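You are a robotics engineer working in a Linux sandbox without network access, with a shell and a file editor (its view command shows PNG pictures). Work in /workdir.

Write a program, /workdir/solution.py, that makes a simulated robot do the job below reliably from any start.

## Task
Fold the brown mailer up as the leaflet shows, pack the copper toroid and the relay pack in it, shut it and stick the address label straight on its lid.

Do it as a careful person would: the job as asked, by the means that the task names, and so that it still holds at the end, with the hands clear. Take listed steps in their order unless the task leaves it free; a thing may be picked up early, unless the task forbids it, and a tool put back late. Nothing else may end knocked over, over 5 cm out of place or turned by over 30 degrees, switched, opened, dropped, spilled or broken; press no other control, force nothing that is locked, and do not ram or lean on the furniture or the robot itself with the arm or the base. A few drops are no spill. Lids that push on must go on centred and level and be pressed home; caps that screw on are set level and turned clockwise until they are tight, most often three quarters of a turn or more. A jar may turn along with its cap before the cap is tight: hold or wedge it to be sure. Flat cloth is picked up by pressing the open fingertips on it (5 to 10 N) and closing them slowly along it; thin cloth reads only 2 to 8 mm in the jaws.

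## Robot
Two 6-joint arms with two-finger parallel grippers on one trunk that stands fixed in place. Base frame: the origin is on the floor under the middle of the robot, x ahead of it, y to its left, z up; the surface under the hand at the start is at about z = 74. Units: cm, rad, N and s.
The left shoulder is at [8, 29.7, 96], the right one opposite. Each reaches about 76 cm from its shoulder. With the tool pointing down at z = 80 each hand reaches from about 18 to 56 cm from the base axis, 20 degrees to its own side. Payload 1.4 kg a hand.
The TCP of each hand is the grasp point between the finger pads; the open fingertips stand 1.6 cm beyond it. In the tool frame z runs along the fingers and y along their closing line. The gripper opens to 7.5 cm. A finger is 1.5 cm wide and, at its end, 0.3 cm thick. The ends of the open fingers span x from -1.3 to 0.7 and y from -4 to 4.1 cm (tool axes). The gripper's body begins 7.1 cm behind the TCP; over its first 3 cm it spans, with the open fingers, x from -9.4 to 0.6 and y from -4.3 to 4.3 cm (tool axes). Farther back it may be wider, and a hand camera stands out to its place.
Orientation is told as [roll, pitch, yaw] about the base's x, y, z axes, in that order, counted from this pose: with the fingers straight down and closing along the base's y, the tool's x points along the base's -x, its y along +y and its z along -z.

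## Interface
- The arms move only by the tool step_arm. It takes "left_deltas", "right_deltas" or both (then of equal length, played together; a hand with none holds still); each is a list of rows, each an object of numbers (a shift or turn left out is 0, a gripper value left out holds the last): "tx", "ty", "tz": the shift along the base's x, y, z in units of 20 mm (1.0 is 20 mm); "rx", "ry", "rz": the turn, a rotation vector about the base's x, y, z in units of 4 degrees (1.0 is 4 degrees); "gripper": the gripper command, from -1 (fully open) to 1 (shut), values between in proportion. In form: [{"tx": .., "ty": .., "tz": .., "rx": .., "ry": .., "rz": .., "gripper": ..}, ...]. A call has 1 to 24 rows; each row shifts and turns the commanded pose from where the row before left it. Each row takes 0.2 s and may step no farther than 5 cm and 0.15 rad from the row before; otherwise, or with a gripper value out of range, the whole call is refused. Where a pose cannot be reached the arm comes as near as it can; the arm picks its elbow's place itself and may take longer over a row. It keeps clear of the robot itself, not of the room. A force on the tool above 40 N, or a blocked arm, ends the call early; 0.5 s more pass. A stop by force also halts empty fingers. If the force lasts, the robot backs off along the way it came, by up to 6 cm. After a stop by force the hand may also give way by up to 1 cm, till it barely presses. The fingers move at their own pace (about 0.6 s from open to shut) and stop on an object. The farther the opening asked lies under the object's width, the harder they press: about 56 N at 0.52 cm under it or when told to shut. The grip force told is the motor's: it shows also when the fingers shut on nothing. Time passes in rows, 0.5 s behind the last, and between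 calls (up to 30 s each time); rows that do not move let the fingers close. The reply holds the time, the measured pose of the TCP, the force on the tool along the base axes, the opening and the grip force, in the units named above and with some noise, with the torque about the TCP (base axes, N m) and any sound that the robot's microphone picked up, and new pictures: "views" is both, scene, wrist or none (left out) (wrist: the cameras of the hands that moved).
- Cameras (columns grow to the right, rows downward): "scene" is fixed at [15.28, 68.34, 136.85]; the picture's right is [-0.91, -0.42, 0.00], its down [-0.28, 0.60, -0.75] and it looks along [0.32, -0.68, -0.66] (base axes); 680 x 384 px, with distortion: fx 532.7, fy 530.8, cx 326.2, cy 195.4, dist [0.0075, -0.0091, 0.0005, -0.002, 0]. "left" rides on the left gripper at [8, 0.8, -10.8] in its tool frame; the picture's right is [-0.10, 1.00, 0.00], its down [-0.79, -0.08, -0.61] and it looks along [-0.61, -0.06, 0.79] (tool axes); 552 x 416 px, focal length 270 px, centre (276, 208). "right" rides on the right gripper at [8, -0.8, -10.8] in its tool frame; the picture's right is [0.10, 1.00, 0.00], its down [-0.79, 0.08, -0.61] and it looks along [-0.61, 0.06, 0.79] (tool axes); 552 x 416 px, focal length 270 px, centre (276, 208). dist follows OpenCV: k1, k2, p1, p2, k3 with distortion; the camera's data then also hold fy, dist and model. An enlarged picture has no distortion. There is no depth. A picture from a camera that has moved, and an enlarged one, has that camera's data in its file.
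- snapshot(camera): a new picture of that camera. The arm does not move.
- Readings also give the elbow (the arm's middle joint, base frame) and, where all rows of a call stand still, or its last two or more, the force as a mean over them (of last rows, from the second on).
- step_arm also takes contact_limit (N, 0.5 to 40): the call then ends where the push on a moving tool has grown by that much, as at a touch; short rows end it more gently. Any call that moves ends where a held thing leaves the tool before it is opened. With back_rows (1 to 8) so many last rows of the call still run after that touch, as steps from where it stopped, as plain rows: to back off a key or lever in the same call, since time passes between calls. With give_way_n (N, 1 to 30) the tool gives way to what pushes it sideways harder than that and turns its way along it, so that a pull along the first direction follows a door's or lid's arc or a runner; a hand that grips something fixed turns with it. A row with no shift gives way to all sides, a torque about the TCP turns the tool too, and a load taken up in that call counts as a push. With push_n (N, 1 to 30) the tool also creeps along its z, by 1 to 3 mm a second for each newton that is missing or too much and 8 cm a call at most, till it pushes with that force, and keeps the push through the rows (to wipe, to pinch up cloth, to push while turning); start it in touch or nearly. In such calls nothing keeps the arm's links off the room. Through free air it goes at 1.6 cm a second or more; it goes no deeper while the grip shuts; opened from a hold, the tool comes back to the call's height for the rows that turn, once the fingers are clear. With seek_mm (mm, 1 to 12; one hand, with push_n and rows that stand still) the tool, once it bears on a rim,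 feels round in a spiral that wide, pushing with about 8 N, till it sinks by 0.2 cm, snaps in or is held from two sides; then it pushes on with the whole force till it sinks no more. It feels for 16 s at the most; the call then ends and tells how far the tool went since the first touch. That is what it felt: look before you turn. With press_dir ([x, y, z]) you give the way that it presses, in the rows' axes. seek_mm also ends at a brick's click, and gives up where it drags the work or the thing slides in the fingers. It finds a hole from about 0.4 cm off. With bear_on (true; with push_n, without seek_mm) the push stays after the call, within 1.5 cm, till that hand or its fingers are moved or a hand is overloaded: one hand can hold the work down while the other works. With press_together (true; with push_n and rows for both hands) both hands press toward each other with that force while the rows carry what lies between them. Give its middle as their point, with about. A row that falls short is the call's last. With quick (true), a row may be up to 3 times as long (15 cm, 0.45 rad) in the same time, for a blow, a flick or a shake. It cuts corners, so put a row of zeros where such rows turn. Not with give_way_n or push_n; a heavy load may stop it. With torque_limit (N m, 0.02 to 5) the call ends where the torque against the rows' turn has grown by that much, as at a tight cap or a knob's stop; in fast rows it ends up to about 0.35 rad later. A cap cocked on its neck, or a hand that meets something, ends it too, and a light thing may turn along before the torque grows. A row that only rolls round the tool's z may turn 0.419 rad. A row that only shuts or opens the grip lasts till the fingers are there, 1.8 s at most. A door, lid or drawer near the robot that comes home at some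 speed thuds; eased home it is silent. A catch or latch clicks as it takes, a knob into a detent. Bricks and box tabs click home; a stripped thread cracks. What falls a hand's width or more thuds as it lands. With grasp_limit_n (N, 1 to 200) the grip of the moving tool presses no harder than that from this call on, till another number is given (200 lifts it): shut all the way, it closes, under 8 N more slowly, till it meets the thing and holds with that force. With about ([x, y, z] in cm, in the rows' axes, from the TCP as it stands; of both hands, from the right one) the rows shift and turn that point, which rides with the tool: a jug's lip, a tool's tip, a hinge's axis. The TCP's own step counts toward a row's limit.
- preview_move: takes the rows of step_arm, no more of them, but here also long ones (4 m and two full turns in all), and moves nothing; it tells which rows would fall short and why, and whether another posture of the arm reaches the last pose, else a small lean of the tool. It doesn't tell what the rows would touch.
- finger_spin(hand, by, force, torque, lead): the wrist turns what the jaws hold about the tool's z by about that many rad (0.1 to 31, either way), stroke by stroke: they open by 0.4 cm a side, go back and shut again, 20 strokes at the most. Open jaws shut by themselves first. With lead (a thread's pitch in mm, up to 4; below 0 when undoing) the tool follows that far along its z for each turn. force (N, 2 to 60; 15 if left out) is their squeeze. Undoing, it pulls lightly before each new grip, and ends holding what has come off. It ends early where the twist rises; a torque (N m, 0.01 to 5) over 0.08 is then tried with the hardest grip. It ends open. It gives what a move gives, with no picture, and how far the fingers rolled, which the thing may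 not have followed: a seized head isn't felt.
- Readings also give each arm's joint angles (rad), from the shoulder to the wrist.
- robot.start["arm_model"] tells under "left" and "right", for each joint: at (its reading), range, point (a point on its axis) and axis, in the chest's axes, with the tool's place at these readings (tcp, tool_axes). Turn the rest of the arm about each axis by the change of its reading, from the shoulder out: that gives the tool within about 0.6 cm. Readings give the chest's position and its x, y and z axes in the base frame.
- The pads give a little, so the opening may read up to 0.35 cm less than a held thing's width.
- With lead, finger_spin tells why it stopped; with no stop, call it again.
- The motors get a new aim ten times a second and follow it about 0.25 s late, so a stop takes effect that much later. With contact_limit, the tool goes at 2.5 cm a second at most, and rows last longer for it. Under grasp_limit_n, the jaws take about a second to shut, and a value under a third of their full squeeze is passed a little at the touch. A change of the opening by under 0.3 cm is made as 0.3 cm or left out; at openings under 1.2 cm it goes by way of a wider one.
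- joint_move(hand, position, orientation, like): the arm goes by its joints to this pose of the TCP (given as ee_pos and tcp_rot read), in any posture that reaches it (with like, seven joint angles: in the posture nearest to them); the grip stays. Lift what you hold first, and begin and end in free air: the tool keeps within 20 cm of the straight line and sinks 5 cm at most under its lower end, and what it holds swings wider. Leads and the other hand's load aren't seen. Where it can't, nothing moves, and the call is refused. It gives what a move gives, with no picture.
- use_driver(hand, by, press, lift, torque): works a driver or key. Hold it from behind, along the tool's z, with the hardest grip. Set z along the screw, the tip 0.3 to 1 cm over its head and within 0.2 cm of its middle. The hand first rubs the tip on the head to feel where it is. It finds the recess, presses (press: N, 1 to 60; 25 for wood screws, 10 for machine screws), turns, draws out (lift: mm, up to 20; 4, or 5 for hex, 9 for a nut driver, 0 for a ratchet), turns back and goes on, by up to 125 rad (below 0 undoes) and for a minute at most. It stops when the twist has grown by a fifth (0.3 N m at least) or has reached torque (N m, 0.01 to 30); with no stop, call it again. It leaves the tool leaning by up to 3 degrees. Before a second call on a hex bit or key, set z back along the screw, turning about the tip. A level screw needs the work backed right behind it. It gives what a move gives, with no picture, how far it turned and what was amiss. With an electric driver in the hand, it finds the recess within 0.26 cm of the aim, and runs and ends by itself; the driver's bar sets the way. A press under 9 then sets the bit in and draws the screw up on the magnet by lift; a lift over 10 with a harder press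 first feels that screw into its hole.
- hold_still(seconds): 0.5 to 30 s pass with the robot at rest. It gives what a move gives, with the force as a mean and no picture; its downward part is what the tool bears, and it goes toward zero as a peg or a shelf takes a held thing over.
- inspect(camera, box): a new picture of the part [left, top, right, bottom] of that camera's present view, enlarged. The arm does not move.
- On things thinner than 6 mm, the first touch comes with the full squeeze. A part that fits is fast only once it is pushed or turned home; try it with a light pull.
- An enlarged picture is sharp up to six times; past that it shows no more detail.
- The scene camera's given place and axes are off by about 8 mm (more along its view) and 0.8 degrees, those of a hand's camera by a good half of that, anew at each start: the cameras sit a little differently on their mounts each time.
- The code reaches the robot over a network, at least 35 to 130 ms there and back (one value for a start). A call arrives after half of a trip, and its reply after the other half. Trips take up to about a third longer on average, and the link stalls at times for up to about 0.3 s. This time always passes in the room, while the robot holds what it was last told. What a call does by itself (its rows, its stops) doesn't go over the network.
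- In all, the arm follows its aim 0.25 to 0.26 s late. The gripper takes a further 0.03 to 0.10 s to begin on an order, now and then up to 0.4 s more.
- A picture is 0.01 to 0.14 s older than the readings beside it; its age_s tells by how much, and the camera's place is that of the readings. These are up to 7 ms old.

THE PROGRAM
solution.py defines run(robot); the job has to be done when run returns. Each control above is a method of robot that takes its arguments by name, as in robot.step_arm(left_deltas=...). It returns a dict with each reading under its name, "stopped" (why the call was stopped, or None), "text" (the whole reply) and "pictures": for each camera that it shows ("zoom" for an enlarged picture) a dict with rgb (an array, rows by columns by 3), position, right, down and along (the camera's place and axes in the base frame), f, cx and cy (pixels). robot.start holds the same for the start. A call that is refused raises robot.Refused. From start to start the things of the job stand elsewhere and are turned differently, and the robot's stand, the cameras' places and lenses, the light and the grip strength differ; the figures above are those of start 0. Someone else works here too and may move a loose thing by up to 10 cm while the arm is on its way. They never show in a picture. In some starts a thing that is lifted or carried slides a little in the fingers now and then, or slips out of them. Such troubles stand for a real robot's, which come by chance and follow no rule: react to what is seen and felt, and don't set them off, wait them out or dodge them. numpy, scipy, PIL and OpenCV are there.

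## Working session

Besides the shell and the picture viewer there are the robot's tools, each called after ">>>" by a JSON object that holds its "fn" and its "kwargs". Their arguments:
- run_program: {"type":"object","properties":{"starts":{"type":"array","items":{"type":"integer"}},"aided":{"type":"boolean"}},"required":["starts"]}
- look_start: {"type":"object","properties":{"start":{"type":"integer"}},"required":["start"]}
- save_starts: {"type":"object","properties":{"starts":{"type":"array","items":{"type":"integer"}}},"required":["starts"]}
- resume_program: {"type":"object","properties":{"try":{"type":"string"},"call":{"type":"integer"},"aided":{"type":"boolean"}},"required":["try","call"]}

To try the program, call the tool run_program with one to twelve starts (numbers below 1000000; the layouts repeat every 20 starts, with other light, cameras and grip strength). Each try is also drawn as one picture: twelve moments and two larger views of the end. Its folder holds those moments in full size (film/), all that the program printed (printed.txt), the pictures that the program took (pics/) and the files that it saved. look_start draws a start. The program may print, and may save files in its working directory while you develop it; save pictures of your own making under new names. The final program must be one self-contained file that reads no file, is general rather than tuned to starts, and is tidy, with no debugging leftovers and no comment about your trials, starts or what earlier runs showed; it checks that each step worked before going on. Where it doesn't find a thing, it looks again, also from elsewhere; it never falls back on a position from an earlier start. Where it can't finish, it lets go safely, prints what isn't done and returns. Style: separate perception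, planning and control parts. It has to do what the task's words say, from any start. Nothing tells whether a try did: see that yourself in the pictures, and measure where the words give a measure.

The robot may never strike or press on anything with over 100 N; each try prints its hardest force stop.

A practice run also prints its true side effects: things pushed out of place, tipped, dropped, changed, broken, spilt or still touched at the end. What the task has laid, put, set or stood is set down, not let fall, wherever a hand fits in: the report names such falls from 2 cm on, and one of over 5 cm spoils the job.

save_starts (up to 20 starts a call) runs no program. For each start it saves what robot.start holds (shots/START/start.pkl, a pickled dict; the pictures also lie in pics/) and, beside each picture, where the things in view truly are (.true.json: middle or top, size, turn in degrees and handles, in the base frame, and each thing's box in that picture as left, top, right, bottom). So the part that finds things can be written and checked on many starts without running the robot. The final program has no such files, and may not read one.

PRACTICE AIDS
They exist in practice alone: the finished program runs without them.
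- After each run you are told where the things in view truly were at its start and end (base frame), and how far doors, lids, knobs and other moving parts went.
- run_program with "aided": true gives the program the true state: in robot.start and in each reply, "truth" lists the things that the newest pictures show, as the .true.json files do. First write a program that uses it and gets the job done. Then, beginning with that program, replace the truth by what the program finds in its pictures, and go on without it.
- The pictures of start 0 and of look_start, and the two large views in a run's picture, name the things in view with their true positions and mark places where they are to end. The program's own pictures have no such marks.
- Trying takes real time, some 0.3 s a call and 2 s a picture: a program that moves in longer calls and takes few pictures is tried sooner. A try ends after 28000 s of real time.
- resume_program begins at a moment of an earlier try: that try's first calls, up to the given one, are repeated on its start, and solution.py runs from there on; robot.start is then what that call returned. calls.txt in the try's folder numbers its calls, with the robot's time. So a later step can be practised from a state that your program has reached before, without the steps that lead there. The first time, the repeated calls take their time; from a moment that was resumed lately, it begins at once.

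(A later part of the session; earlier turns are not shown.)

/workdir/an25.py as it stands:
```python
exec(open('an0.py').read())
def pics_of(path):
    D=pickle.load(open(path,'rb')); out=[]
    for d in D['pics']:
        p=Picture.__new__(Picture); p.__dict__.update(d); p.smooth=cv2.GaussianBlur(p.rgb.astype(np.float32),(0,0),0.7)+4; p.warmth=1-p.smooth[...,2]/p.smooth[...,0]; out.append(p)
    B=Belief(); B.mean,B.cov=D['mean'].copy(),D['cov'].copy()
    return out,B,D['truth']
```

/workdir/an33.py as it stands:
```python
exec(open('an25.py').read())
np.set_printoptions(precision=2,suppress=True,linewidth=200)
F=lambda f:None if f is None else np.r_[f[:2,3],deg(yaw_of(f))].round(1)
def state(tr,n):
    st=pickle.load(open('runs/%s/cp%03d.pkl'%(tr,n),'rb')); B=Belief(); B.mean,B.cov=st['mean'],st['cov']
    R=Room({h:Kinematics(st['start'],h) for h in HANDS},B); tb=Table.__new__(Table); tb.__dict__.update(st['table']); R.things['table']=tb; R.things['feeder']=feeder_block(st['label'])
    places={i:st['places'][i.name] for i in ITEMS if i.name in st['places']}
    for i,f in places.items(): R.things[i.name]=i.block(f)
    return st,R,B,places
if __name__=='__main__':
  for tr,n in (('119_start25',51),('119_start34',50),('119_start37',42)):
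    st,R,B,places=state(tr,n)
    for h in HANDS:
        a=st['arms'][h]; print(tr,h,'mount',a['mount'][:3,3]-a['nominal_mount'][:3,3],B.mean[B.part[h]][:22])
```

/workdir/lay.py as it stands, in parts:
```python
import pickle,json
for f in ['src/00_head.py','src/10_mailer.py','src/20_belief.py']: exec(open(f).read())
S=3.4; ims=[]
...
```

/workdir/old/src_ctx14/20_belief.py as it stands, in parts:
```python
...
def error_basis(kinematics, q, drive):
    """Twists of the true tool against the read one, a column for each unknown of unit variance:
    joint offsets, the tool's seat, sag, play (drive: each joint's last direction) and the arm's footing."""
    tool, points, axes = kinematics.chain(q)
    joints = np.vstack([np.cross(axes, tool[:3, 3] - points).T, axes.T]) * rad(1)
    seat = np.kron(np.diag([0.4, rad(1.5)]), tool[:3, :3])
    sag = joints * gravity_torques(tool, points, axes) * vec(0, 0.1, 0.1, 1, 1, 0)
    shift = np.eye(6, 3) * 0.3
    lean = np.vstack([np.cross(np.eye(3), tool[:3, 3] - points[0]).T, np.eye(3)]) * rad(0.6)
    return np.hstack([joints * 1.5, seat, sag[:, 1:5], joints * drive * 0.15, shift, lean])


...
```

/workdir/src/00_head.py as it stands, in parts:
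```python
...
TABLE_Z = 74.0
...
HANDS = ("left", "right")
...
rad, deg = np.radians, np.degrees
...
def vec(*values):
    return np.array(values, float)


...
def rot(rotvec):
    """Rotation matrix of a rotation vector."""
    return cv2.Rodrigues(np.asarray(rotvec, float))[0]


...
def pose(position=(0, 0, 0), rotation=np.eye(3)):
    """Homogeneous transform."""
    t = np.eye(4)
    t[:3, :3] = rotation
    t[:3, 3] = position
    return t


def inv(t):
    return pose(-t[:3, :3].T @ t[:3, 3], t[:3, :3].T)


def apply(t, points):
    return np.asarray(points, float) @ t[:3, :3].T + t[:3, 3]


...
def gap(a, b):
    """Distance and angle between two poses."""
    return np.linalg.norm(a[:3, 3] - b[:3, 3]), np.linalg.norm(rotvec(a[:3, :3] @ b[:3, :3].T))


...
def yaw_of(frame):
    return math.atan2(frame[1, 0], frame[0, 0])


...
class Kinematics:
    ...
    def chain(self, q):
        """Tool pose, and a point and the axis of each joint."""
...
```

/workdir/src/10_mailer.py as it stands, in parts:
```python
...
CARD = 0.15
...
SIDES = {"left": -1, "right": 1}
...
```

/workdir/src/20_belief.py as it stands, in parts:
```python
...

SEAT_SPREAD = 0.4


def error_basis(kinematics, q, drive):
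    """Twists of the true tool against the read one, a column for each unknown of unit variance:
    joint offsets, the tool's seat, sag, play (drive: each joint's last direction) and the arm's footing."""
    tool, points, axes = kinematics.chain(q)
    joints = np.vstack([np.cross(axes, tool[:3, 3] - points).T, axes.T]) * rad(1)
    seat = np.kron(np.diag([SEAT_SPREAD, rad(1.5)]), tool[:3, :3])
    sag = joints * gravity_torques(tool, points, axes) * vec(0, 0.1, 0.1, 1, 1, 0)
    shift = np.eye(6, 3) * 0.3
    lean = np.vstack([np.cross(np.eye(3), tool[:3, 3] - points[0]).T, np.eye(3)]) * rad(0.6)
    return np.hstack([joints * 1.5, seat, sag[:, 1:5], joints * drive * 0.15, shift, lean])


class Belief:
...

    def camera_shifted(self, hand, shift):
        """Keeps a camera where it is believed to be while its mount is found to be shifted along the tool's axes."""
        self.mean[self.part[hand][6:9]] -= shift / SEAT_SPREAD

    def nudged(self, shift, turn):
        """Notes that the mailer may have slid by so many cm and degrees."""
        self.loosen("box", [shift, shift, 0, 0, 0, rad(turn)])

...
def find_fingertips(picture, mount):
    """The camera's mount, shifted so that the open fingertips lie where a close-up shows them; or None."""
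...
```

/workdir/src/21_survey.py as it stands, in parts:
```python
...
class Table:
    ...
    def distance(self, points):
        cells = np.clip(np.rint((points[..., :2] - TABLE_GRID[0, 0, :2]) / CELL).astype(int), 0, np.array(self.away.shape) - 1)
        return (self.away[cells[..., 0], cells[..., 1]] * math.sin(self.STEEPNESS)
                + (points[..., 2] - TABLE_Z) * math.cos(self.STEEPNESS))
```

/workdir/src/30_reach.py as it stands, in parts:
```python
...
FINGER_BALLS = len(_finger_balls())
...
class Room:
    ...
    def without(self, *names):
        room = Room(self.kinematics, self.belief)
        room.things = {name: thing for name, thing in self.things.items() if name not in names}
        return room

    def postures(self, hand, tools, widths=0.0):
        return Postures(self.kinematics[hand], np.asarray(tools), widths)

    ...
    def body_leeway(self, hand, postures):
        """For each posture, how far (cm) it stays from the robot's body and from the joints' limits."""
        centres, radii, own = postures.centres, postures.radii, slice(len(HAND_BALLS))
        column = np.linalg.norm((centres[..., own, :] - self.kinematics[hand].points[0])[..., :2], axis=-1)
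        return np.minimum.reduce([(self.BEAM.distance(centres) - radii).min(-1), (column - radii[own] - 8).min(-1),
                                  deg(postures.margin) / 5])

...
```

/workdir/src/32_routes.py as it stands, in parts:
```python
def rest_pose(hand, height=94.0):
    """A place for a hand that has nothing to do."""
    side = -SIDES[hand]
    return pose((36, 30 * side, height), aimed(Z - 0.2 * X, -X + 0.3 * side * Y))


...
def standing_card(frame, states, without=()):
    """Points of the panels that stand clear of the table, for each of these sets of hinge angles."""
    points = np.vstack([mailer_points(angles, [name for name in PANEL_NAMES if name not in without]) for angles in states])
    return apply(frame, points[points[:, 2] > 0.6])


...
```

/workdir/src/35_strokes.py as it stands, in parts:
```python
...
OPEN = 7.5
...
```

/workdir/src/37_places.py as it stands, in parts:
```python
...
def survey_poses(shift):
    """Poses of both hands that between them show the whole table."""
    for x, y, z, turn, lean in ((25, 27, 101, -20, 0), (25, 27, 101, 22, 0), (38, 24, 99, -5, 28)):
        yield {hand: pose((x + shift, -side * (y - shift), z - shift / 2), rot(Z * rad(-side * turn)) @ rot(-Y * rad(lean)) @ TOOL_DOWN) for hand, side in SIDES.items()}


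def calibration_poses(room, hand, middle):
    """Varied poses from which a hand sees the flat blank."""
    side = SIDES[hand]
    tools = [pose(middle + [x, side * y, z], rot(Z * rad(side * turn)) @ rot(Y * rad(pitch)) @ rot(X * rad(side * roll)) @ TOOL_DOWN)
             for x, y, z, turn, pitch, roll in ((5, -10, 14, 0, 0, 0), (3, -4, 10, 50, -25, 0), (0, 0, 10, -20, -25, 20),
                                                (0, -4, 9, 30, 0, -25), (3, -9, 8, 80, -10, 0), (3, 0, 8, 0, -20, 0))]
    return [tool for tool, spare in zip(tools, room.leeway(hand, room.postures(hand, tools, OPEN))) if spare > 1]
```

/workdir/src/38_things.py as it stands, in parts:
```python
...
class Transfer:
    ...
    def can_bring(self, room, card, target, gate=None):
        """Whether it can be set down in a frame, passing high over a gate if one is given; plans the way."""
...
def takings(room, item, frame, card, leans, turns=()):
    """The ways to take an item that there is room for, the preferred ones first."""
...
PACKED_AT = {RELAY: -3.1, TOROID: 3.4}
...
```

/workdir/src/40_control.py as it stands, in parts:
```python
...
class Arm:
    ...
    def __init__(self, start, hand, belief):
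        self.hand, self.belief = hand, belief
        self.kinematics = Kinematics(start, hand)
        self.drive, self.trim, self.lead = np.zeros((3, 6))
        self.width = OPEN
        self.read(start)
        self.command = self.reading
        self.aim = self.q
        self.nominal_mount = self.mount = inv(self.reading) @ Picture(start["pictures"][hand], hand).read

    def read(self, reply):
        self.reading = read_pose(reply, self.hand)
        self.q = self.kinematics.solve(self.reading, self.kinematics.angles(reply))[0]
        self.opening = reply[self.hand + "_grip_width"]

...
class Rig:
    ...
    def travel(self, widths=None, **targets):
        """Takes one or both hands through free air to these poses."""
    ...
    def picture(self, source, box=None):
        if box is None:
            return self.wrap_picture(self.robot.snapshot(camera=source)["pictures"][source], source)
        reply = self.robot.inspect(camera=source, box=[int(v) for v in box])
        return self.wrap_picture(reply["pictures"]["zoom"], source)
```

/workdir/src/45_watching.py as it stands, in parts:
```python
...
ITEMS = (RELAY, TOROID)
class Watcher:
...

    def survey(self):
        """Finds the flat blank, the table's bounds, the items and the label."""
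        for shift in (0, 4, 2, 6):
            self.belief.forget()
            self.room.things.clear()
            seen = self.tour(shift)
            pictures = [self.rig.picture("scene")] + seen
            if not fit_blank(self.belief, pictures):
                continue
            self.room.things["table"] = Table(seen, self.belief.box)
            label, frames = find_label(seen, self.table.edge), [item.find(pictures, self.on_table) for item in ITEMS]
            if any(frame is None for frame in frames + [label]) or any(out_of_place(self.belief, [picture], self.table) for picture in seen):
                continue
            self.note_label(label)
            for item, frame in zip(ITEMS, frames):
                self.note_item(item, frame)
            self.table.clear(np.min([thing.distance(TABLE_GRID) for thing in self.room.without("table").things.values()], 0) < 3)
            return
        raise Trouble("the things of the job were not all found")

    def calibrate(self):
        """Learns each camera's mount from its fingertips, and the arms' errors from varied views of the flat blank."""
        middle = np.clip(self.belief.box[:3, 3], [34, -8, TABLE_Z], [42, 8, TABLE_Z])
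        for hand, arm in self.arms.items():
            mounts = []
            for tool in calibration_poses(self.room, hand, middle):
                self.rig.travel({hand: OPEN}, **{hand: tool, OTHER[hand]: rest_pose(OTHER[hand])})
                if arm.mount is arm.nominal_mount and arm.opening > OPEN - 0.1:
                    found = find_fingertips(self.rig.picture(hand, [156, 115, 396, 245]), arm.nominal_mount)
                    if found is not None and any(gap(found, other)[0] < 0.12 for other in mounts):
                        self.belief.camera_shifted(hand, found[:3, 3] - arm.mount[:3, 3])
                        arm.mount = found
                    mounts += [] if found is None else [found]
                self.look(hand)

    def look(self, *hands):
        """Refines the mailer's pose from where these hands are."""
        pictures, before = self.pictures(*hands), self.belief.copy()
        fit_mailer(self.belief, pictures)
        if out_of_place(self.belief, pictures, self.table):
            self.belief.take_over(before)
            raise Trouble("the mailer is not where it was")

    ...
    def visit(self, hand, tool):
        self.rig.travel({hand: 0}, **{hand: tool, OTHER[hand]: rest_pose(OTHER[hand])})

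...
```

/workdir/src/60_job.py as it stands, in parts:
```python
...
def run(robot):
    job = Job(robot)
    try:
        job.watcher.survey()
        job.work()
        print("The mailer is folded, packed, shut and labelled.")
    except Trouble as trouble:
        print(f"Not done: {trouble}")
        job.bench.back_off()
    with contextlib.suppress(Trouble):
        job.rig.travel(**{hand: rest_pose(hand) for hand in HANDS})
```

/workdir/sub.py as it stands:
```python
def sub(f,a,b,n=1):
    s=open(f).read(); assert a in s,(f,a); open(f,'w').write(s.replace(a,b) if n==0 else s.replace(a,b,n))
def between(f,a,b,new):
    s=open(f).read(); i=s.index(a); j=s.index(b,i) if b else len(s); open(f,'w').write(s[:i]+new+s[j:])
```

```bash
cd /workdir && sed -i 's/^if __name__==.__main__.:$/if 0:/' an33.py && python3 - <<'E'
from sub import *
f='src/45_watching.py'
between(f,'    def calibrate(self):','    def look(','''    def calibrate(self):
        """Learns the arms' errors from varied views of the flat blank."""
        middle = np.clip(self.belief.box[:3, 3], [34, -8, TABLE_Z], [42, 8, TABLE_Z])
        for hand in HANDS:
            for tool in calibration_poses(self.room, hand, middle):
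                self.visit(hand, tool)
                self.look(hand)

''')
sub(f,'''    def survey(self):''','''    def find_mounts(self):
        """Learns where each camera sits on its hand from the fingertips, as two close-ups with different grounds show them."""
        seen = {hand: [] for hand in HANDS}
        for poses in itertools.chain(survey_poses(4), survey_poses(0), [{hand: rest_pose(hand) for hand in HANDS}]):
            self.rig.travel(dict.fromkeys(seen, OPEN), **poses)
            for hand in list(seen):
                arm = self.arms[hand]
                mount = find_fingertips(self.rig.picture(hand, [156, 115, 396, 245]), arm.mount) if arm.opening > OPEN - 0.1 else None
                if mount is not None and any(gap(mount, other)[0] < 0.12 for other in seen[hand]):
                    arm.mount = mount
                    del seen[hand]
                elif mount is not None:
                    seen[hand].append(mount)
            if not seen:
                break

    def survey(self):''')
sub('src/60_job.py','        job.watcher.survey()','        job.watcher.find_mounts()\n        job.watcher.survey()')
f='src/20_belief.py'
between(f,'    def camera_shifted','    def nudged','')
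sub(f,'np.diag([SEAT_SPREAD, rad(1.5)])','np.diag([0.4, rad(1.5)])')
sub(f,'SEAT_SPREAD = 0.4\n\n\n','')
sub('src/40_control.py','self.nominal_mount = self.mount =','self.mount =')
E
cat > an35.py <<'E'
exec(open('an33.py').read())
st,R,B,places=state('119_start34',514)
def parts(room,hand,tool,w,card):
    p=room.postures(hand,tool,w); c,r=p.centres,p.radii; body=slice(FINGER_BALLS,None)
    d={'margin':deg(p.margin),'body':room.body_leeway(hand,p),'table':(c[body,2]-r[body]-TABLE_Z).min()}
    d.update({n:(t.distance(c)-r).min() for n,t in room.things.items() if n!='table'}); d['far']=(room.things['table'].distance(c)-r).min()
    if card is not None and len(card):
        g=cKDTree(card).query(c)[0]-r; d['card']=g.min(); d['ball']=g.argmin(); d['at']=apply(inv(B.box),c[g.argmin()])
    return {k:np.round(v,1).tolist() for k,v in d.items() if k in('ball','at') or v<1.5}
if __name__=='__main__':
  box,angles=B.box,B.angles; print({k:round(deg(v)) for k,v in angles.items()})
  for item in ITEMS:
    card,room_=standing_card(box,[angles]),R.without(item.name)
    for k,way in enumerate(takings(room_,item,places[item],card,(14,24,33))):
        if k>5: break
        side=SIDES[way.hand]; print(item.name,way.hand,deg(yaw_of(way.turn)),way.grip[2,2])
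        for back,lean in ((0.1,5),(0,9),(-0.2,12)):
            target = box @ pose((PACKED_AT[item], back, CARD + 2.2 * math.sin(rad(lean))), rot(X * rad(lean)) @ rot(Z * math.pi * (side < 0)))
            ok=way.can_bring(room_,card,target,apply(box, vec(16.5 * side, -1.5, CARD)))
            print('   ',ok,parts(room_,way.hand,way.setting,way.width+.9,card),parts(room_,way.hand,way.leaving,way.width+.9,card))
E
python3 an35.py
```

```text
{'front': 92, 'back': 89, 'lid': 1, 'tuck': 1, 'left outer': 90, 'left top': 90, 'left inner': 90, 'left back ear': 89, 'left front ear': 89, 'left wing': 0, 'right outer': 88, 'right top': 89, 'right inner': 89, 'right back ear': 89, 'right front ear': 89, 'right wing': 1}
relay pack left 180.0 -0.9702957262759966
    False {'card': -1.9, 'ball': 80, 'at': [0.4, 3.3, 20.7]} {'card': 1.5, 'ball': 46, 'at': [-6.7, 2.3, 17.1]}
    False {'card': -0.4, 'ball': 80, 'at': [0.4, 1.7, 21.0]} {'ball': 46, 'at': [-6.7, 1.0, 17.3]}
    False {'card': -0.5, 'ball': 12, 'at': [-2.9, -4.4, 5.1]} {'ball': 1, 'at': [-5.6, -4.7, 8.9]}
relay pack left 180.0 -0.913545457642601
    False {'card': -1.7, 'ball': 80, 'at': [-3.2, 3.4, 21.0]} {'card': 1.5, 'ball': 44, 'at': [-6.7, 2.2, 17.5]}
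    False {'card': -0.5, 'ball': 17, 'at': [-5.2, -4.4, 6.1]} {'ball': 1, 'at': [-7.0, -4.0, 8.6]}
    False {'card': -0.4, 'ball': 12, 'at': [-3.7, -4.5, 5.1]} {'ball': 1, 'at': [-7.0, -4.6, 8.5]}
relay pack left 180.0 -0.8386705679454239
    False {'card': -1.8, 'ball': 80, 'at': [-6.3, 3.5, 20.8]} {'ball': 47, 'at': [-4.8, 2.1, 19.8]}
    False {'card': -0.7, 'ball': 17, 'at': [-6.0, -4.3, 5.8]} {'ball': 1, 'at': [-8.1, -3.9, 8.0]}
    False {'card': -0.5, 'ball': 17, 'at': [-6.0, -4.8, 5.7]} {'ball': 1, 'at': [-8.1, -4.5, 7.9]}
copper toroid left 180.0 -0.9702957262759966
    False {'card': -1.0, 'ball': 80, 'at': [7.4, 2.9, 20.8]} {'card': 1.3, 'ball': 46, 'at': [-0.2, 2.5, 17.1]}
    False {'card': -0.4, 'ball': 10, 'at': [6.1, -4.3, 5.8]} {'ball': 46, 'at': [-0.2, 1.2, 17.3]}
    False {'card': -0.4, 'ball': 12, 'at': [3.6, -4.6, 5.0]} {'ball': 1, 'at': [0.9, -4.9, 8.9]}
copper toroid left 150.0 -0.9702957262759966
    False {'card': -1.0, 'ball': 80, 'at': [7.4, 2.9, 20.8]} {'card': 1.3, 'ball': 46, 'at': [-0.2, 2.5, 17.1]}
    False {'card': -0.4, 'ball': 10, 'at': [6.1, -4.3, 5.8]} {'ball': 46, 'at': [-0.2, 1.2, 17.3]}
    False {'card': -0.4, 'ball': 12, 'at': [3.6, -4.6, 5.0]} {'ball': 1, 'at': [0.9, -4.9, 8.9]}
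copper toroid left -150.0 -0.9702957262759966
    False {'card': -1.0, 'ball': 80, 'at': [7.4, 2.9, 20.8]} {'card': 1.3, 'ball': 46, 'at': [-0.2, 2.5, 17.1]}
    False {'card': -0.4, 'ball': 10, 'at': [6.1, -4.3, 5.8]} {'ball': 46, 'at': [-0.2, 1.2, 17.3]}
    False {'card': -0.4, 'ball': 12, 'at': [3.6, -4.6, 5.0]} {'ball': 1, 'at': [0.9, -4.9, 8.9]}
copper toroid left 119.99999999999999 -0.9702957262759966
    False {'card': -1.0, 'ball': 80, 'at': [7.4, 2.9, 20.8]} {'card': 1.3, 'ball': 46, 'at': [-0.2, 2.5, 17.1]}
    False {'card': -0.4, 'ball': 10, 'at': [6.1, -4.3, 5.8]} {'ball': 46, 'at': [-0.2, 1.2, 17.3]}
    False {'card': -0.4, 'ball': 12, 'at': [3.6, -4.6, 5.0]} {'ball': 1, 'at': [0.9, -4.9, 8.9]}
copper toroid left -120.00000000000004 -0.9702957262759966
    False {'card': -1.0, 'ball': 80, 'at': [7.4, 2.9, 20.8]} {'card': 1.3, 'ball': 46, 'at': [-0.2, 2.5, 17.1]}
    False {'card': -0.4, 'ball': 10, 'at': [6.1, -4.3, 5.8]} {'ball': 46, 'at': [-0.2, 1.2, 17.3]}
    False {'card': -0.4, 'ball': 12, 'at': [3.6, -4.6, 5.0]} {'ball': 1, 'at': [0.9, -4.9, 8.9]}
copper toroid left 180.0 -0.913545457642601
    False {'card': -1.2, 'ball': 80, 'at': [3.9, 2.9, 21.2]} {'card': 1.2, 'ball': 46, 'at': [-2.8, 2.5, 16.3]}
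    False {'card': -0.5, 'ball': 17, 'at': [1.3, -4.6, 6.1]} {'ball': 46, 'at': [-2.8, 1.3, 16.6]}
    False {'card': -0.3, 'ball': 12, 'at': [2.8, -4.6, 5.1]} {'ball': 1, 'at': [-0.5, -4.8, 8.4]}
```

```bash
cd /workdir; wc -l src/*.py exp/live.py; ls; cat an35.py; cat an33.py
```

```text
   179 src/00_head.py
    91 src/10_mailer.py
   198 src/20_belief.py
   203 src/21_survey.py
   211 src/22_tracking.py
   141 src/30_reach.py
    83 src/32_routes.py
   216 src/35_strokes.py
   328 src/36_pushes.py
   151 src/37_places.py
   161 src/38_things.py
   206 src/40_control.py
   193 src/45_watching.py
   312 src/50_folding.py
   140 src/55_things.py
   184 src/60_job.py
   110 exp/live.py
  3107 total
an0.py
an1.py
an10.py
an11.py
an12.py
an13.py
an14.py
an15.py
an16.py
an17.py
an18.py
an19.py
an2.py
an20.py
an21.py
an22.py
an23.py
an24.py
an25.py
an26.py
an27.py
an28.py
an29.py
an3.py
an30.py
an31.py
an32.py
an33.py
an34.py
an35.py
an4.py
an5.py
an6.py
an7.py
an8.py
an9.py
build.py
calfit.py
calmodel.py
coll.pkl
collx.npy
exp
geo0.py
kp.py
last.sh
lay.py
mont.py
old
pics
reach.py
rect.py
runs
shots
solution.py
src
start0
sub.py
v
exec(open('an33.py').read())
st,R,B,places=state('119_start34',514)
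def parts(room,hand,tool,w,card):
    p=room.postures(hand,tool,w); c,r=p.centres,p.radii; body=slice(FINGER_BALLS,None)
    d={'margin':deg(p.margin),'body':room.body_leeway(hand,p),'table':(c[body,2]-r[body]-TABLE_Z).min()}
    d.update({n:(t.distance(c)-r).min() for n,t in room.things.items() if n!='table'}); d['far']=(room.things['table'].distance(c)-r).min()
    if card is not None and len(card):
        g=cKDTree(card).query(c)[0]-r; d['card']=g.min(); d['ball']=g.argmin(); d['at']=apply(inv(B.box),c[g.argmin()])
    return {k:np.round(v,1).tolist() for k,v in d.items() if k in('ball','at') or v<1.5}
if __name__=='__main__':
  box,angles=B.box,B.angles; print({k:round(deg(v)) for k,v in angles.items()})
  for item in ITEMS:
    card,room_=standing_card(box,[angles]),R.without(item.name)
    for k,way in enumerate(takings(room_,item,places[item],card,(14,24,33))):
        if k>5: break
        side=SIDES[way.hand]; print(item.name,way.hand,deg(yaw_of(way.turn)),way.grip[2,2])
        for back,lean in ((0.1,5),(0,9),(-0.2,12)):
            target = box @ pose((PACKED_AT[item], back, CARD + 2.2 * math.sin(rad(lean))), rot(X * rad(lean)) @ rot(Z * math.pi * (side < 0)))
            ok=way.can_bring(room_,card,target,apply(box, vec(16.5 * side, -1.5, CARD)))
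            print('   ',ok,parts(room_,way.hand,way.setting,way.width+.9,card),parts(room_,way.hand,way.leaving,way.width+.9,card))
exec(open('an25.py').read())
np.set_printoptions(precision=2,suppress=True,linewidth=200)
F=lambda f:None if f is None else np.r_[f[:2,3],deg(yaw_of(f))].round(1)
def state(tr,n):
    st=pickle.load(open('runs/%s/cp%03d.pkl'%(tr,n),'rb')); B=Belief(); B.mean,B.cov=st['mean'],st['cov']
    R=Room({h:Kinematics(st['start'],h) for h in HANDS},B); tb=Table.__new__(Table); tb.__dict__.update(st['table']); R.things['table']=tb; R.things['feeder']=feeder_block(st['label'])
    places={i:st['places'][i.name] for i in ITEMS if i.name in st['places']}
    for i,f in places.items(): R.things[i.name]=i.block(f)
    return st,R,B,places
if 0:
  for tr,n in (('119_start25',51),('119_start34',50),('119_start37',42)):
    st,R,B,places=state(tr,n)
    for h in HANDS:
        a=st['arms'][h]; print(tr,h,'mount',a['mount'][:3,3]-a['nominal_mount'][:3,3],B.mean[B.part[h]][:22])
```

```bash
cd /workdir; cat src/38_things.py; cat src/60_job.py
```

```text
# ---------------------------------------------------------------- planning: moving the items and the label

FINGERTIP = vec(0, 0, TIP)


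def glide(room, hand, start, end):
    """Tool poses up to the last of two, with the fingertips on a straight line and the wrist turning within its range."""
    (first, last), tips = room.postures(hand, [start, end]).q, [apply(tool, FINGERTIP) for tool in (start, end)]
    count = math.ceil(max(np.linalg.norm(tips[1] - tips[0]) / 1.8, np.abs(last - first).max() / 0.08, 1))
    return [placed(room.kinematics[hand].chain(first + share * (last - first))[0][:3, :3], tips[0] + share * (tips[1] - tips[0]),
                   FINGERTIP) for share in np.arange(1, count) / count] + [end]


class Transfer:
    """Takes an item by its sides and sets it down elsewhere. In its frames x points to the camera's side."""

    LOW, HIGH = 2.6, 7.8  # heights at which it passes over the other item, and over the mailer's walls

    def __init__(self, hand, item, frame, turn, lean):
        self.hand, self.item, self.turn = hand, item, level(0, 0, rad(turn), 0)
        self.width = 2 * item.half[int(turn % 180 == 0)]
        axes = aimed(Z + X * math.tan(rad(lean)), X)
        centred = placed(axes, np.zeros(3), (-0.15, 0, TIP - 0.6))
        self.grip = raised(centred, 0.2 - apply(centred, tip_corner(axes, -Z))[2])
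        self.aim(frame)

    def aim(self, frame):
        self.taking = frame @ self.turn @ self.grip
        self.approach = self.taking @ pose(-7.5 * Z)

    def can_take(self, room, card):
        return room.allows(self.hand, [Step(tool, OPEN) for tool in (self.approach, blend(self.approach, self.taking, 0.5), self.taking)], card)

    def can_bring(self, room, card, target, gate=None):
        """Whether it can be set down in a frame, passing high over a gate if one is given; plans the way."""
        self.setting = target @ self.grip
        self.height = height = self.LOW if gate is None else self.HIGH
        self.leaving = self.setting @ pose(-Z * (height + 1))
        if not room.allows(self.hand, [Step(tool, self.width + 0.9) for tool in (self.setting, self.leaving)], card):
            return False
        corners = [raised(self.taking, self.LOW), raised(self.setting, height)]
        if gate is not None:
            over = pose(gate - target[:3, 3]) @ self.setting
            corners[1:1] = [raised(over, self.LOW), raised(over, height)]
        self.way = corners[:1] + [tool for a, b in zip(corners, corners[1:]) for tool in glide(room, self.hand, a, b)]
        hull = np.vstack([apply(tool @ inv(self.turn @ self.grip), self.item.hull) for tool in self.way])
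        if min(thing.distance(hull).min() for thing in room.things.values()) < 0.4 or (len(card) and cKDTree(card).query(hull)[0].min() < 1):
            return False
        return room.allows(self.hand, [Step(tool, self.width) for tool in self.way[::2] + [raised(self.setting, height / 2)]], card)

    @property
    def result(self):
        """The item's pose afterwards."""
        frame = self.setting @ inv(self.turn @ self.grip)
        return level(*frame[:2, 3], 0 if self.item.round else yaw_of(frame))


def takings(room, item, frame, card, leans, turns=()):
    """The ways to take an item that there is room for, the preferred ones first."""
    for hand in HANDS:
        toward = room.kinematics[hand].points[0] - frame[:3, 3]
        facing = lambda turn: abs(wrap(yaw_of(frame) + rad(turn) - math.atan2(toward[1], toward[0])))
        for group in ([range(0, 360, 30)] if item.round else [(0, 180), turns]):
            for lean in leans:
                ways = (Transfer(hand, item, frame, turn, lean) for turn in sorted(group, key=facing)[:5])
                yield from (way for way in ways if way.can_take(room, card))


PACKED_AT = {RELAY: -3.1, TOROID: 3.4}


def plan_packing(room, item, frame, box, angles):
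    """A transfer of an item into the open mailer, or None."""
    card, room = standing_card(box, [angles]), room.without(item.name)
    for way in takings(room, item, frame, card, (14, 24, 33)):
        side = SIDES[way.hand]
        for back, lean in ((0.1, 5), (0, 9), (-0.2, 12)):
            target = box @ pose((PACKED_AT[item], back, CARD + 2.2 * math.sin(rad(lean))), rot(X * rad(lean)) @ rot(Z * math.pi * (side < 0)))
            if way.can_bring(room, card, target, apply(box, vec(16.5 * side, -1.5, CARD))):
                return way
    return None


def parking_spots(room, near, kept_clear):
    """Free spots on the left of the table that lie apart from some points, the better ones first."""
    spots = np.array([(x, y, TABLE_Z) for x in np.arange(max(room.things["table"].edge + 6, 26), 53, 3) for y in np.arange(24, 47, 2.75)])
    spots = spots[np.min([thing.distance(spots) for thing in room.things.values()], 0) > 6.5]
    apart = cKDTree(kept_clear).query(spots)[0]
    cost = -3 * np.minimum(apart, 12) + 0.1 * np.linalg.norm(spots - near, axis=1) + 0.3 * np.linalg.norm(spots[:, :2] - [36, 36], axis=1)
    return spots[np.argsort(cost)]


def plan_parking(room, item, frame, kept_clear):
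    """A transfer of an item to a spot that is out of the way and easy to reach, or None."""
    room, card = room.without(item.name), np.zeros((0, 3))
    spots = parking_spots(room, frame[:3, 3], kept_clear)[:8]
    for way in itertools.islice(takings(room, item, frame, card, (8, 20, 32, 42, 52), (90, 270)), 12):
        for spot in spots:
            for bearing in (180, 150, 210, 120, 240) if way.width < 5 else (110, 250, 90, 270):
                if way.can_bring(room, card, level(*spot[:2], rad(bearing))):
                    return way
    return None


def plan_layout(room, box, places):
    """The best frame for folding the flat blank, the points that it covers there and on its way, and the items that
    have to be moved first."""
    bare, flat = room.without(*(item.name for item in places)), dict.fromkeys(HINGES, 0.0)
    walled = {**flat, **{name: rad(88) for name in HINGES if name in ("front", "back") or name.endswith("ear")}}
    rolled = {**walled, **{name: rad(90) for side in SIDES for name in family(side + " outer")}}
    home = best_frame(bare, BEST_PLACE, walled, lambda frame: fitting(bare, frame, both_rolls(walled), walled, "left outer"))
    home = BEST_PLACE if home is None else home
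    first = best_frame(bare, home, flat, lambda frame: fitting(bare, frame, front_wall_raisings(flat), flat, "front"))
    path = plan_slide(bare, box, home if first is None else first, flat)
    worked, passed = (np.vstack([apply(frame, BLANK[::3]) for frame in frames]) for frames in ([home, path[-1]], path))
    apart = lambda place, points: np.linalg.norm(points - place[:3, 3], axis=1).min()
    return home, np.vstack([worked, passed]), [item for item, place in places.items() if apart(place, worked) < 8
                                               or apart(place, passed) < 5.5 or plan_packing(room, item, place, home, rolled) is None]


LABEL_PLACE = pose((1.2, 0.15, HEIGHT + CARD))  # on the shut lid


class Peel:
    """Takes the label by its free edge. Poses are in the label's frame."""

    OPENING = 2.6

    def __init__(self, hand, camera, slant, pitch):
        self.hand, self.axes = hand, rot(X * rad(-pitch)) @ rot(Z * rad(slant)) @ aimed(-Y, camera * X)
        self.grip = self.tool(0, -1.75, 0)
        self.approach = self.grip @ pose(-3.2 * Z)
        self.viewing = raised(self.grip @ pose(-6.5 * Z), 1.5)
        self.camera, self.laying = camera, self.tool(0, -1.75, 0.2, 3)
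        self.lifting = [self.tool(0, -1.75 - back, up) for back, up in ((0.2, 0.6), (0.6, 1.4), (1.3, 2.4), (3, 3.4), (5, 4))]
        self.leaving = [self.tool(0, -1.75 - back, 0.55 + 0.3 * back, 3) for back in np.arange(0, 4.1, 0.3)] + [self.tool(0, -7, 4, 3)]

    def tool(self, along, inward, up, dip=0):
        return placed(rot(X * rad(-dip)) @ self.axes, vec(along, inward, up), FINGERTIP)

    def loosening(self, way):
        """Poses that pull the label sideways until its glue lets go."""
        return [self.tool(way * self.camera * along, -1.75, 0.2) for along in (0.3, 0.6, 0.9, 1.2, 1.5, 1.8, 2.1, 2.4, 2.4)]

    def can_take(self, room, label):
        tools = [self.viewing, self.approach, self.grip, self.loosening(1)[-1], self.loosening(-1)[-1], self.lifting[-1]]
        return room.allows(self.hand, [Step(label @ tool, self.OPENING) for tool in tools], None)

    def can_lay(self, room, box, angles):
        """Whether both hands have room at the lid; chooses the pose of the one that presses the label on."""
        stroke = [Step(LABEL_PLACE @ tool, 1.0) for tool in (raised(self.grip, 3), self.grip, self.leaving[0], self.leaving[-1])]
        if not room.allows(self.hand, [step.within(box) for step in stroke], None):
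            return False
        holder = OTHER[self.hand]
        spot = apply(LABEL_PLACE, vec(2.3 * SIDES[holder], 1.2, 0))[:2]
        self.hold = choose_hold(room, holder, box, lid_presses(holder, box, spot, 13), stroke, [angles])
        return self.hold is not None


def peels():
    return [Peel("right", camera, slant, pitch) for pitch in (25, 35, 45) for slant in (0, 22, -22, 45, -45) for camera in (1, -1)]
# ---------------------------------------------------------------- the job


class Job:
    """Decides from the state of things what is to be done next."""

    MOST_TRIES = 6

    def __init__(self, robot):
        self.rig = Rig(robot)
        self.belief, self.room = self.rig.belief, self.rig.room
        self.watcher = Watcher(self.rig)
        self.bench = Bench(self.rig, self.watcher)
        self.handling = Handling(self.bench)
        self.tries, self.done, self.home = collections.Counter(), set(), BEST_PLACE

    def angle(self, name):
        return deg(self.belief.angles[name])

    def short(self, name, wanted, enough):
        """Whether a panel needs more folding; after some tries a smaller angle will do."""
        return self.angle(name) < (wanted if self.tries[name] < 3 else enough)

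    def next_task(self):
        """The next task's name, what does it, and the hinges that it may move; None when all is done."""
        open_sides = [side for side in ("right", "left") if side + " outer" not in self.watcher.locked]
        if "calibration" not in self.done:
            return "calibration", self.calibrate, []
        if "clearing" not in self.done:
            return "clearing", self.clear_the_way, []
        if len(open_sides) == 2 and self.short("front", 62, 55):
            return "front", self.fold_front, ["front"]
        if len(open_sides) == 2 and ("back" not in self.done or self.angle("back") < 66):
            return "back", self.fold_back, ["back", "lid"]
        for side, end in [(side, "back") for side in open_sides] + [(side, "front") for side in open_sides[::-1]]:
            name = f"{side} {end} ear"
            if self.short(name, 82, 77):
                return name, functools.partial(self.fold_ear, side, end), [end, name]
        if open_sides and self.angle("back") < (81 if self.tries["uprighting"] < 2 else 0):
            return "uprighting", self.upright_back, ["back"]
        for side in open_sides:
            return side + " roll", functools.partial(self.roll, side), family(side + " outer") + ["back"]
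        for item in ITEMS:
            if item.name not in self.done:
                return item.name, functools.partial(self.pack, item), []
        if self.angle("lid") < 40:
            for side in ("right", "left"):
                if self.short(side + " wing", 82, 79):
                    return side + " wing", functools.partial(self.fold_wing, side), ["lid", side + " wing"]
            if self.short("tuck", 50, 42):
                return "tuck", self.fold_tuck, ["lid", "tuck"]
        if self.angle("lid") < 85:
            return "lid", self.shut, ["lid"]
        if "label" not in self.done:
            return "label", self.stick_label, ["lid"]
        return None

    def work(self):
        """Carries out one task after the other, and looks after each what it has achieved."""
        while (task := self.next_task()) is not None:
            name, action, hinges = task
            self.tries[name] += 1
            if self.tries[name] > self.MOST_TRIES + 4 * (name in ("front", "back")):
                raise Trouble(f"{name}: it did not work out in several tries")
            try:
                action()
                self.bench.release(*HANDS)
            except Trouble as trouble:
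                print(f"{name}: {trouble}")
                self.bench.back_off()
            self.watcher.observe(hinges)

    def prepare(self, planner):
        """A planner's plan for the mailer where it lies; first moves it if there is none, or if it lies awkwardly."""
        goal = None
        for moves in range(10):
            box = self.belief.box
            plan, cost = planner(box), awkwardness(box, self.home)
            if plan is not None and (cost < 2.2 or moves > 6):
                return plan
            goal = best_frame(self.room, self.home, self.belief.angles, planner) if goal is None else goal
            if plan is not None and (goal is None or cost < awkwardness(goal, self.home) + 2.2):
                return planner(box)
            if goal is None:
                break
            self.move(goal)
        raise Trouble("there is no room for the hands")

    def stroke(self, ways, name):
        """The first of some ways to work on a panel that there is room for, once the mailer lies well."""
        return self.prepare(lambda frame: fitting(self.room, frame, ways(self.belief.angles), self.belief.angles, name))

    def move(self, goal):
        box, angles = self.belief.box, self.belief.angles
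        if self.angle("front") < 55 or self.angle("lid") > 80:
            self.bench.slide(Slide(self.room, plan_slide(self.room, box, goal, angles), angles))
        else:
            self.bench.carry(plan_carry(self.room, box, goal, angles))
            self.bench.release(*HANDS)
        self.watcher.observe()

    def calibrate(self):
        self.watcher.calibrate()
        self.done.add("calibration")

    def clear_the_way(self):
        """Chooses where the mailer is to be folded, and moves an item that is in the way or hard to reach from there."""
        self.home, covered, in_the_way = plan_layout(self.room, self.belief.box, self.watcher.places)
        if not in_the_way or self.tries["clearing"] > 4:
            return self.done.add("clearing")
        for item in in_the_way:
            planner = functools.partial(plan_parking, self.room, item, kept_clear=covered)
            if planner(self.watcher.places[item]) is not None:
                return self.handling.transfer(item, planner, False)
        self.done.add("clearing")

    def fold_front(self):
        fold, *pinch = self.stroke(front_wall_raisings, "front").chosen
        self.bench.pinch(*pinch) if pinch else self.bench.fold_over(fold)

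    def fold_back(self):
        wall = self.angle("back")
        if wall < 14:
            self.bench.raise_back_wall(*self.stroke(back_wall_raisings, "back").chosen)
        elif wall < 58:
            self.bench.push(self.stroke(lambda angles: back_wall_pushes(angles, wall, 132), "back"))
        else:
            self.bench.push(self.stroke(wall_creases, "back"), 20)
            self.done.add("back")

    def fold_ear(self, side, end):
        if end == "back":
            self.bench.push(self.stroke(functools.partial(back_ear_pushes, side), side + " back ear"), 2)
        else:
            self.bench.swing(self.stroke(functools.partial(front_ear_swings, side), side + " front ear"), 2)

    def upright_back(self):
        self.bench.push(self.stroke(back_wall_uprightings, "back"), 10)

    def roll(self, side):
        self.bench.roll(self.stroke(functools.partial(roll_pushes, side), side + " outer"))

    def pack(self, item):
        planner = lambda place, box: plan_packing(self.room, item, place, box, self.belief.angles)
        if item not in self.watcher.places:
            self.watcher.search_item(item)
        self.prepare(lambda box: planner(self.watcher.places[item], box))
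        self.handling.transfer(item, lambda place: planner(place, self.belief.box), True)
        self.watcher.forget_item(item)
        inside = self.watcher.contents()
        self.done = self.done - {other.name for other in ITEMS} | {other.name for other in inside}

    def fold_wing(self, side):
        self.bench.swing(self.stroke(functools.partial(wing_swings, side), side + " wing"), 25)

    def fold_tuck(self):
        self.bench.swing(self.stroke(tuck_swings, "tuck"), 25)

    def shut(self):
        self.bench.shut(self.stroke(shuttings, "tuck"))

    def stick_label(self):
        self.watcher.find_label_again()
        takers = [peel for peel in peels() if peel.can_take(self.room, self.watcher.label)]
        plan = self.prepare(lambda box: next((peel for peel in takers if peel.can_lay(self.room, box, self.belief.angles)), None))
        self.handling.peel(plan)
        self.handling.lay(plan)
        label = self.watcher.label_on_lid()
        self.done.add("label")
        self.handling.smooth(label)


def run(robot):
    job = Job(robot)
    try:
        job.watcher.find_mounts()
        job.watcher.survey()
        job.work()
        print("The mailer is folded, packed, shut and labelled.")
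    except Trouble as trouble:
        print(f"Not done: {trouble}")
        job.bench.back_off()
    with contextlib.suppress(Trouble):
        job.rig.travel(**{hand: rest_pose(hand) for hand in HANDS})
```

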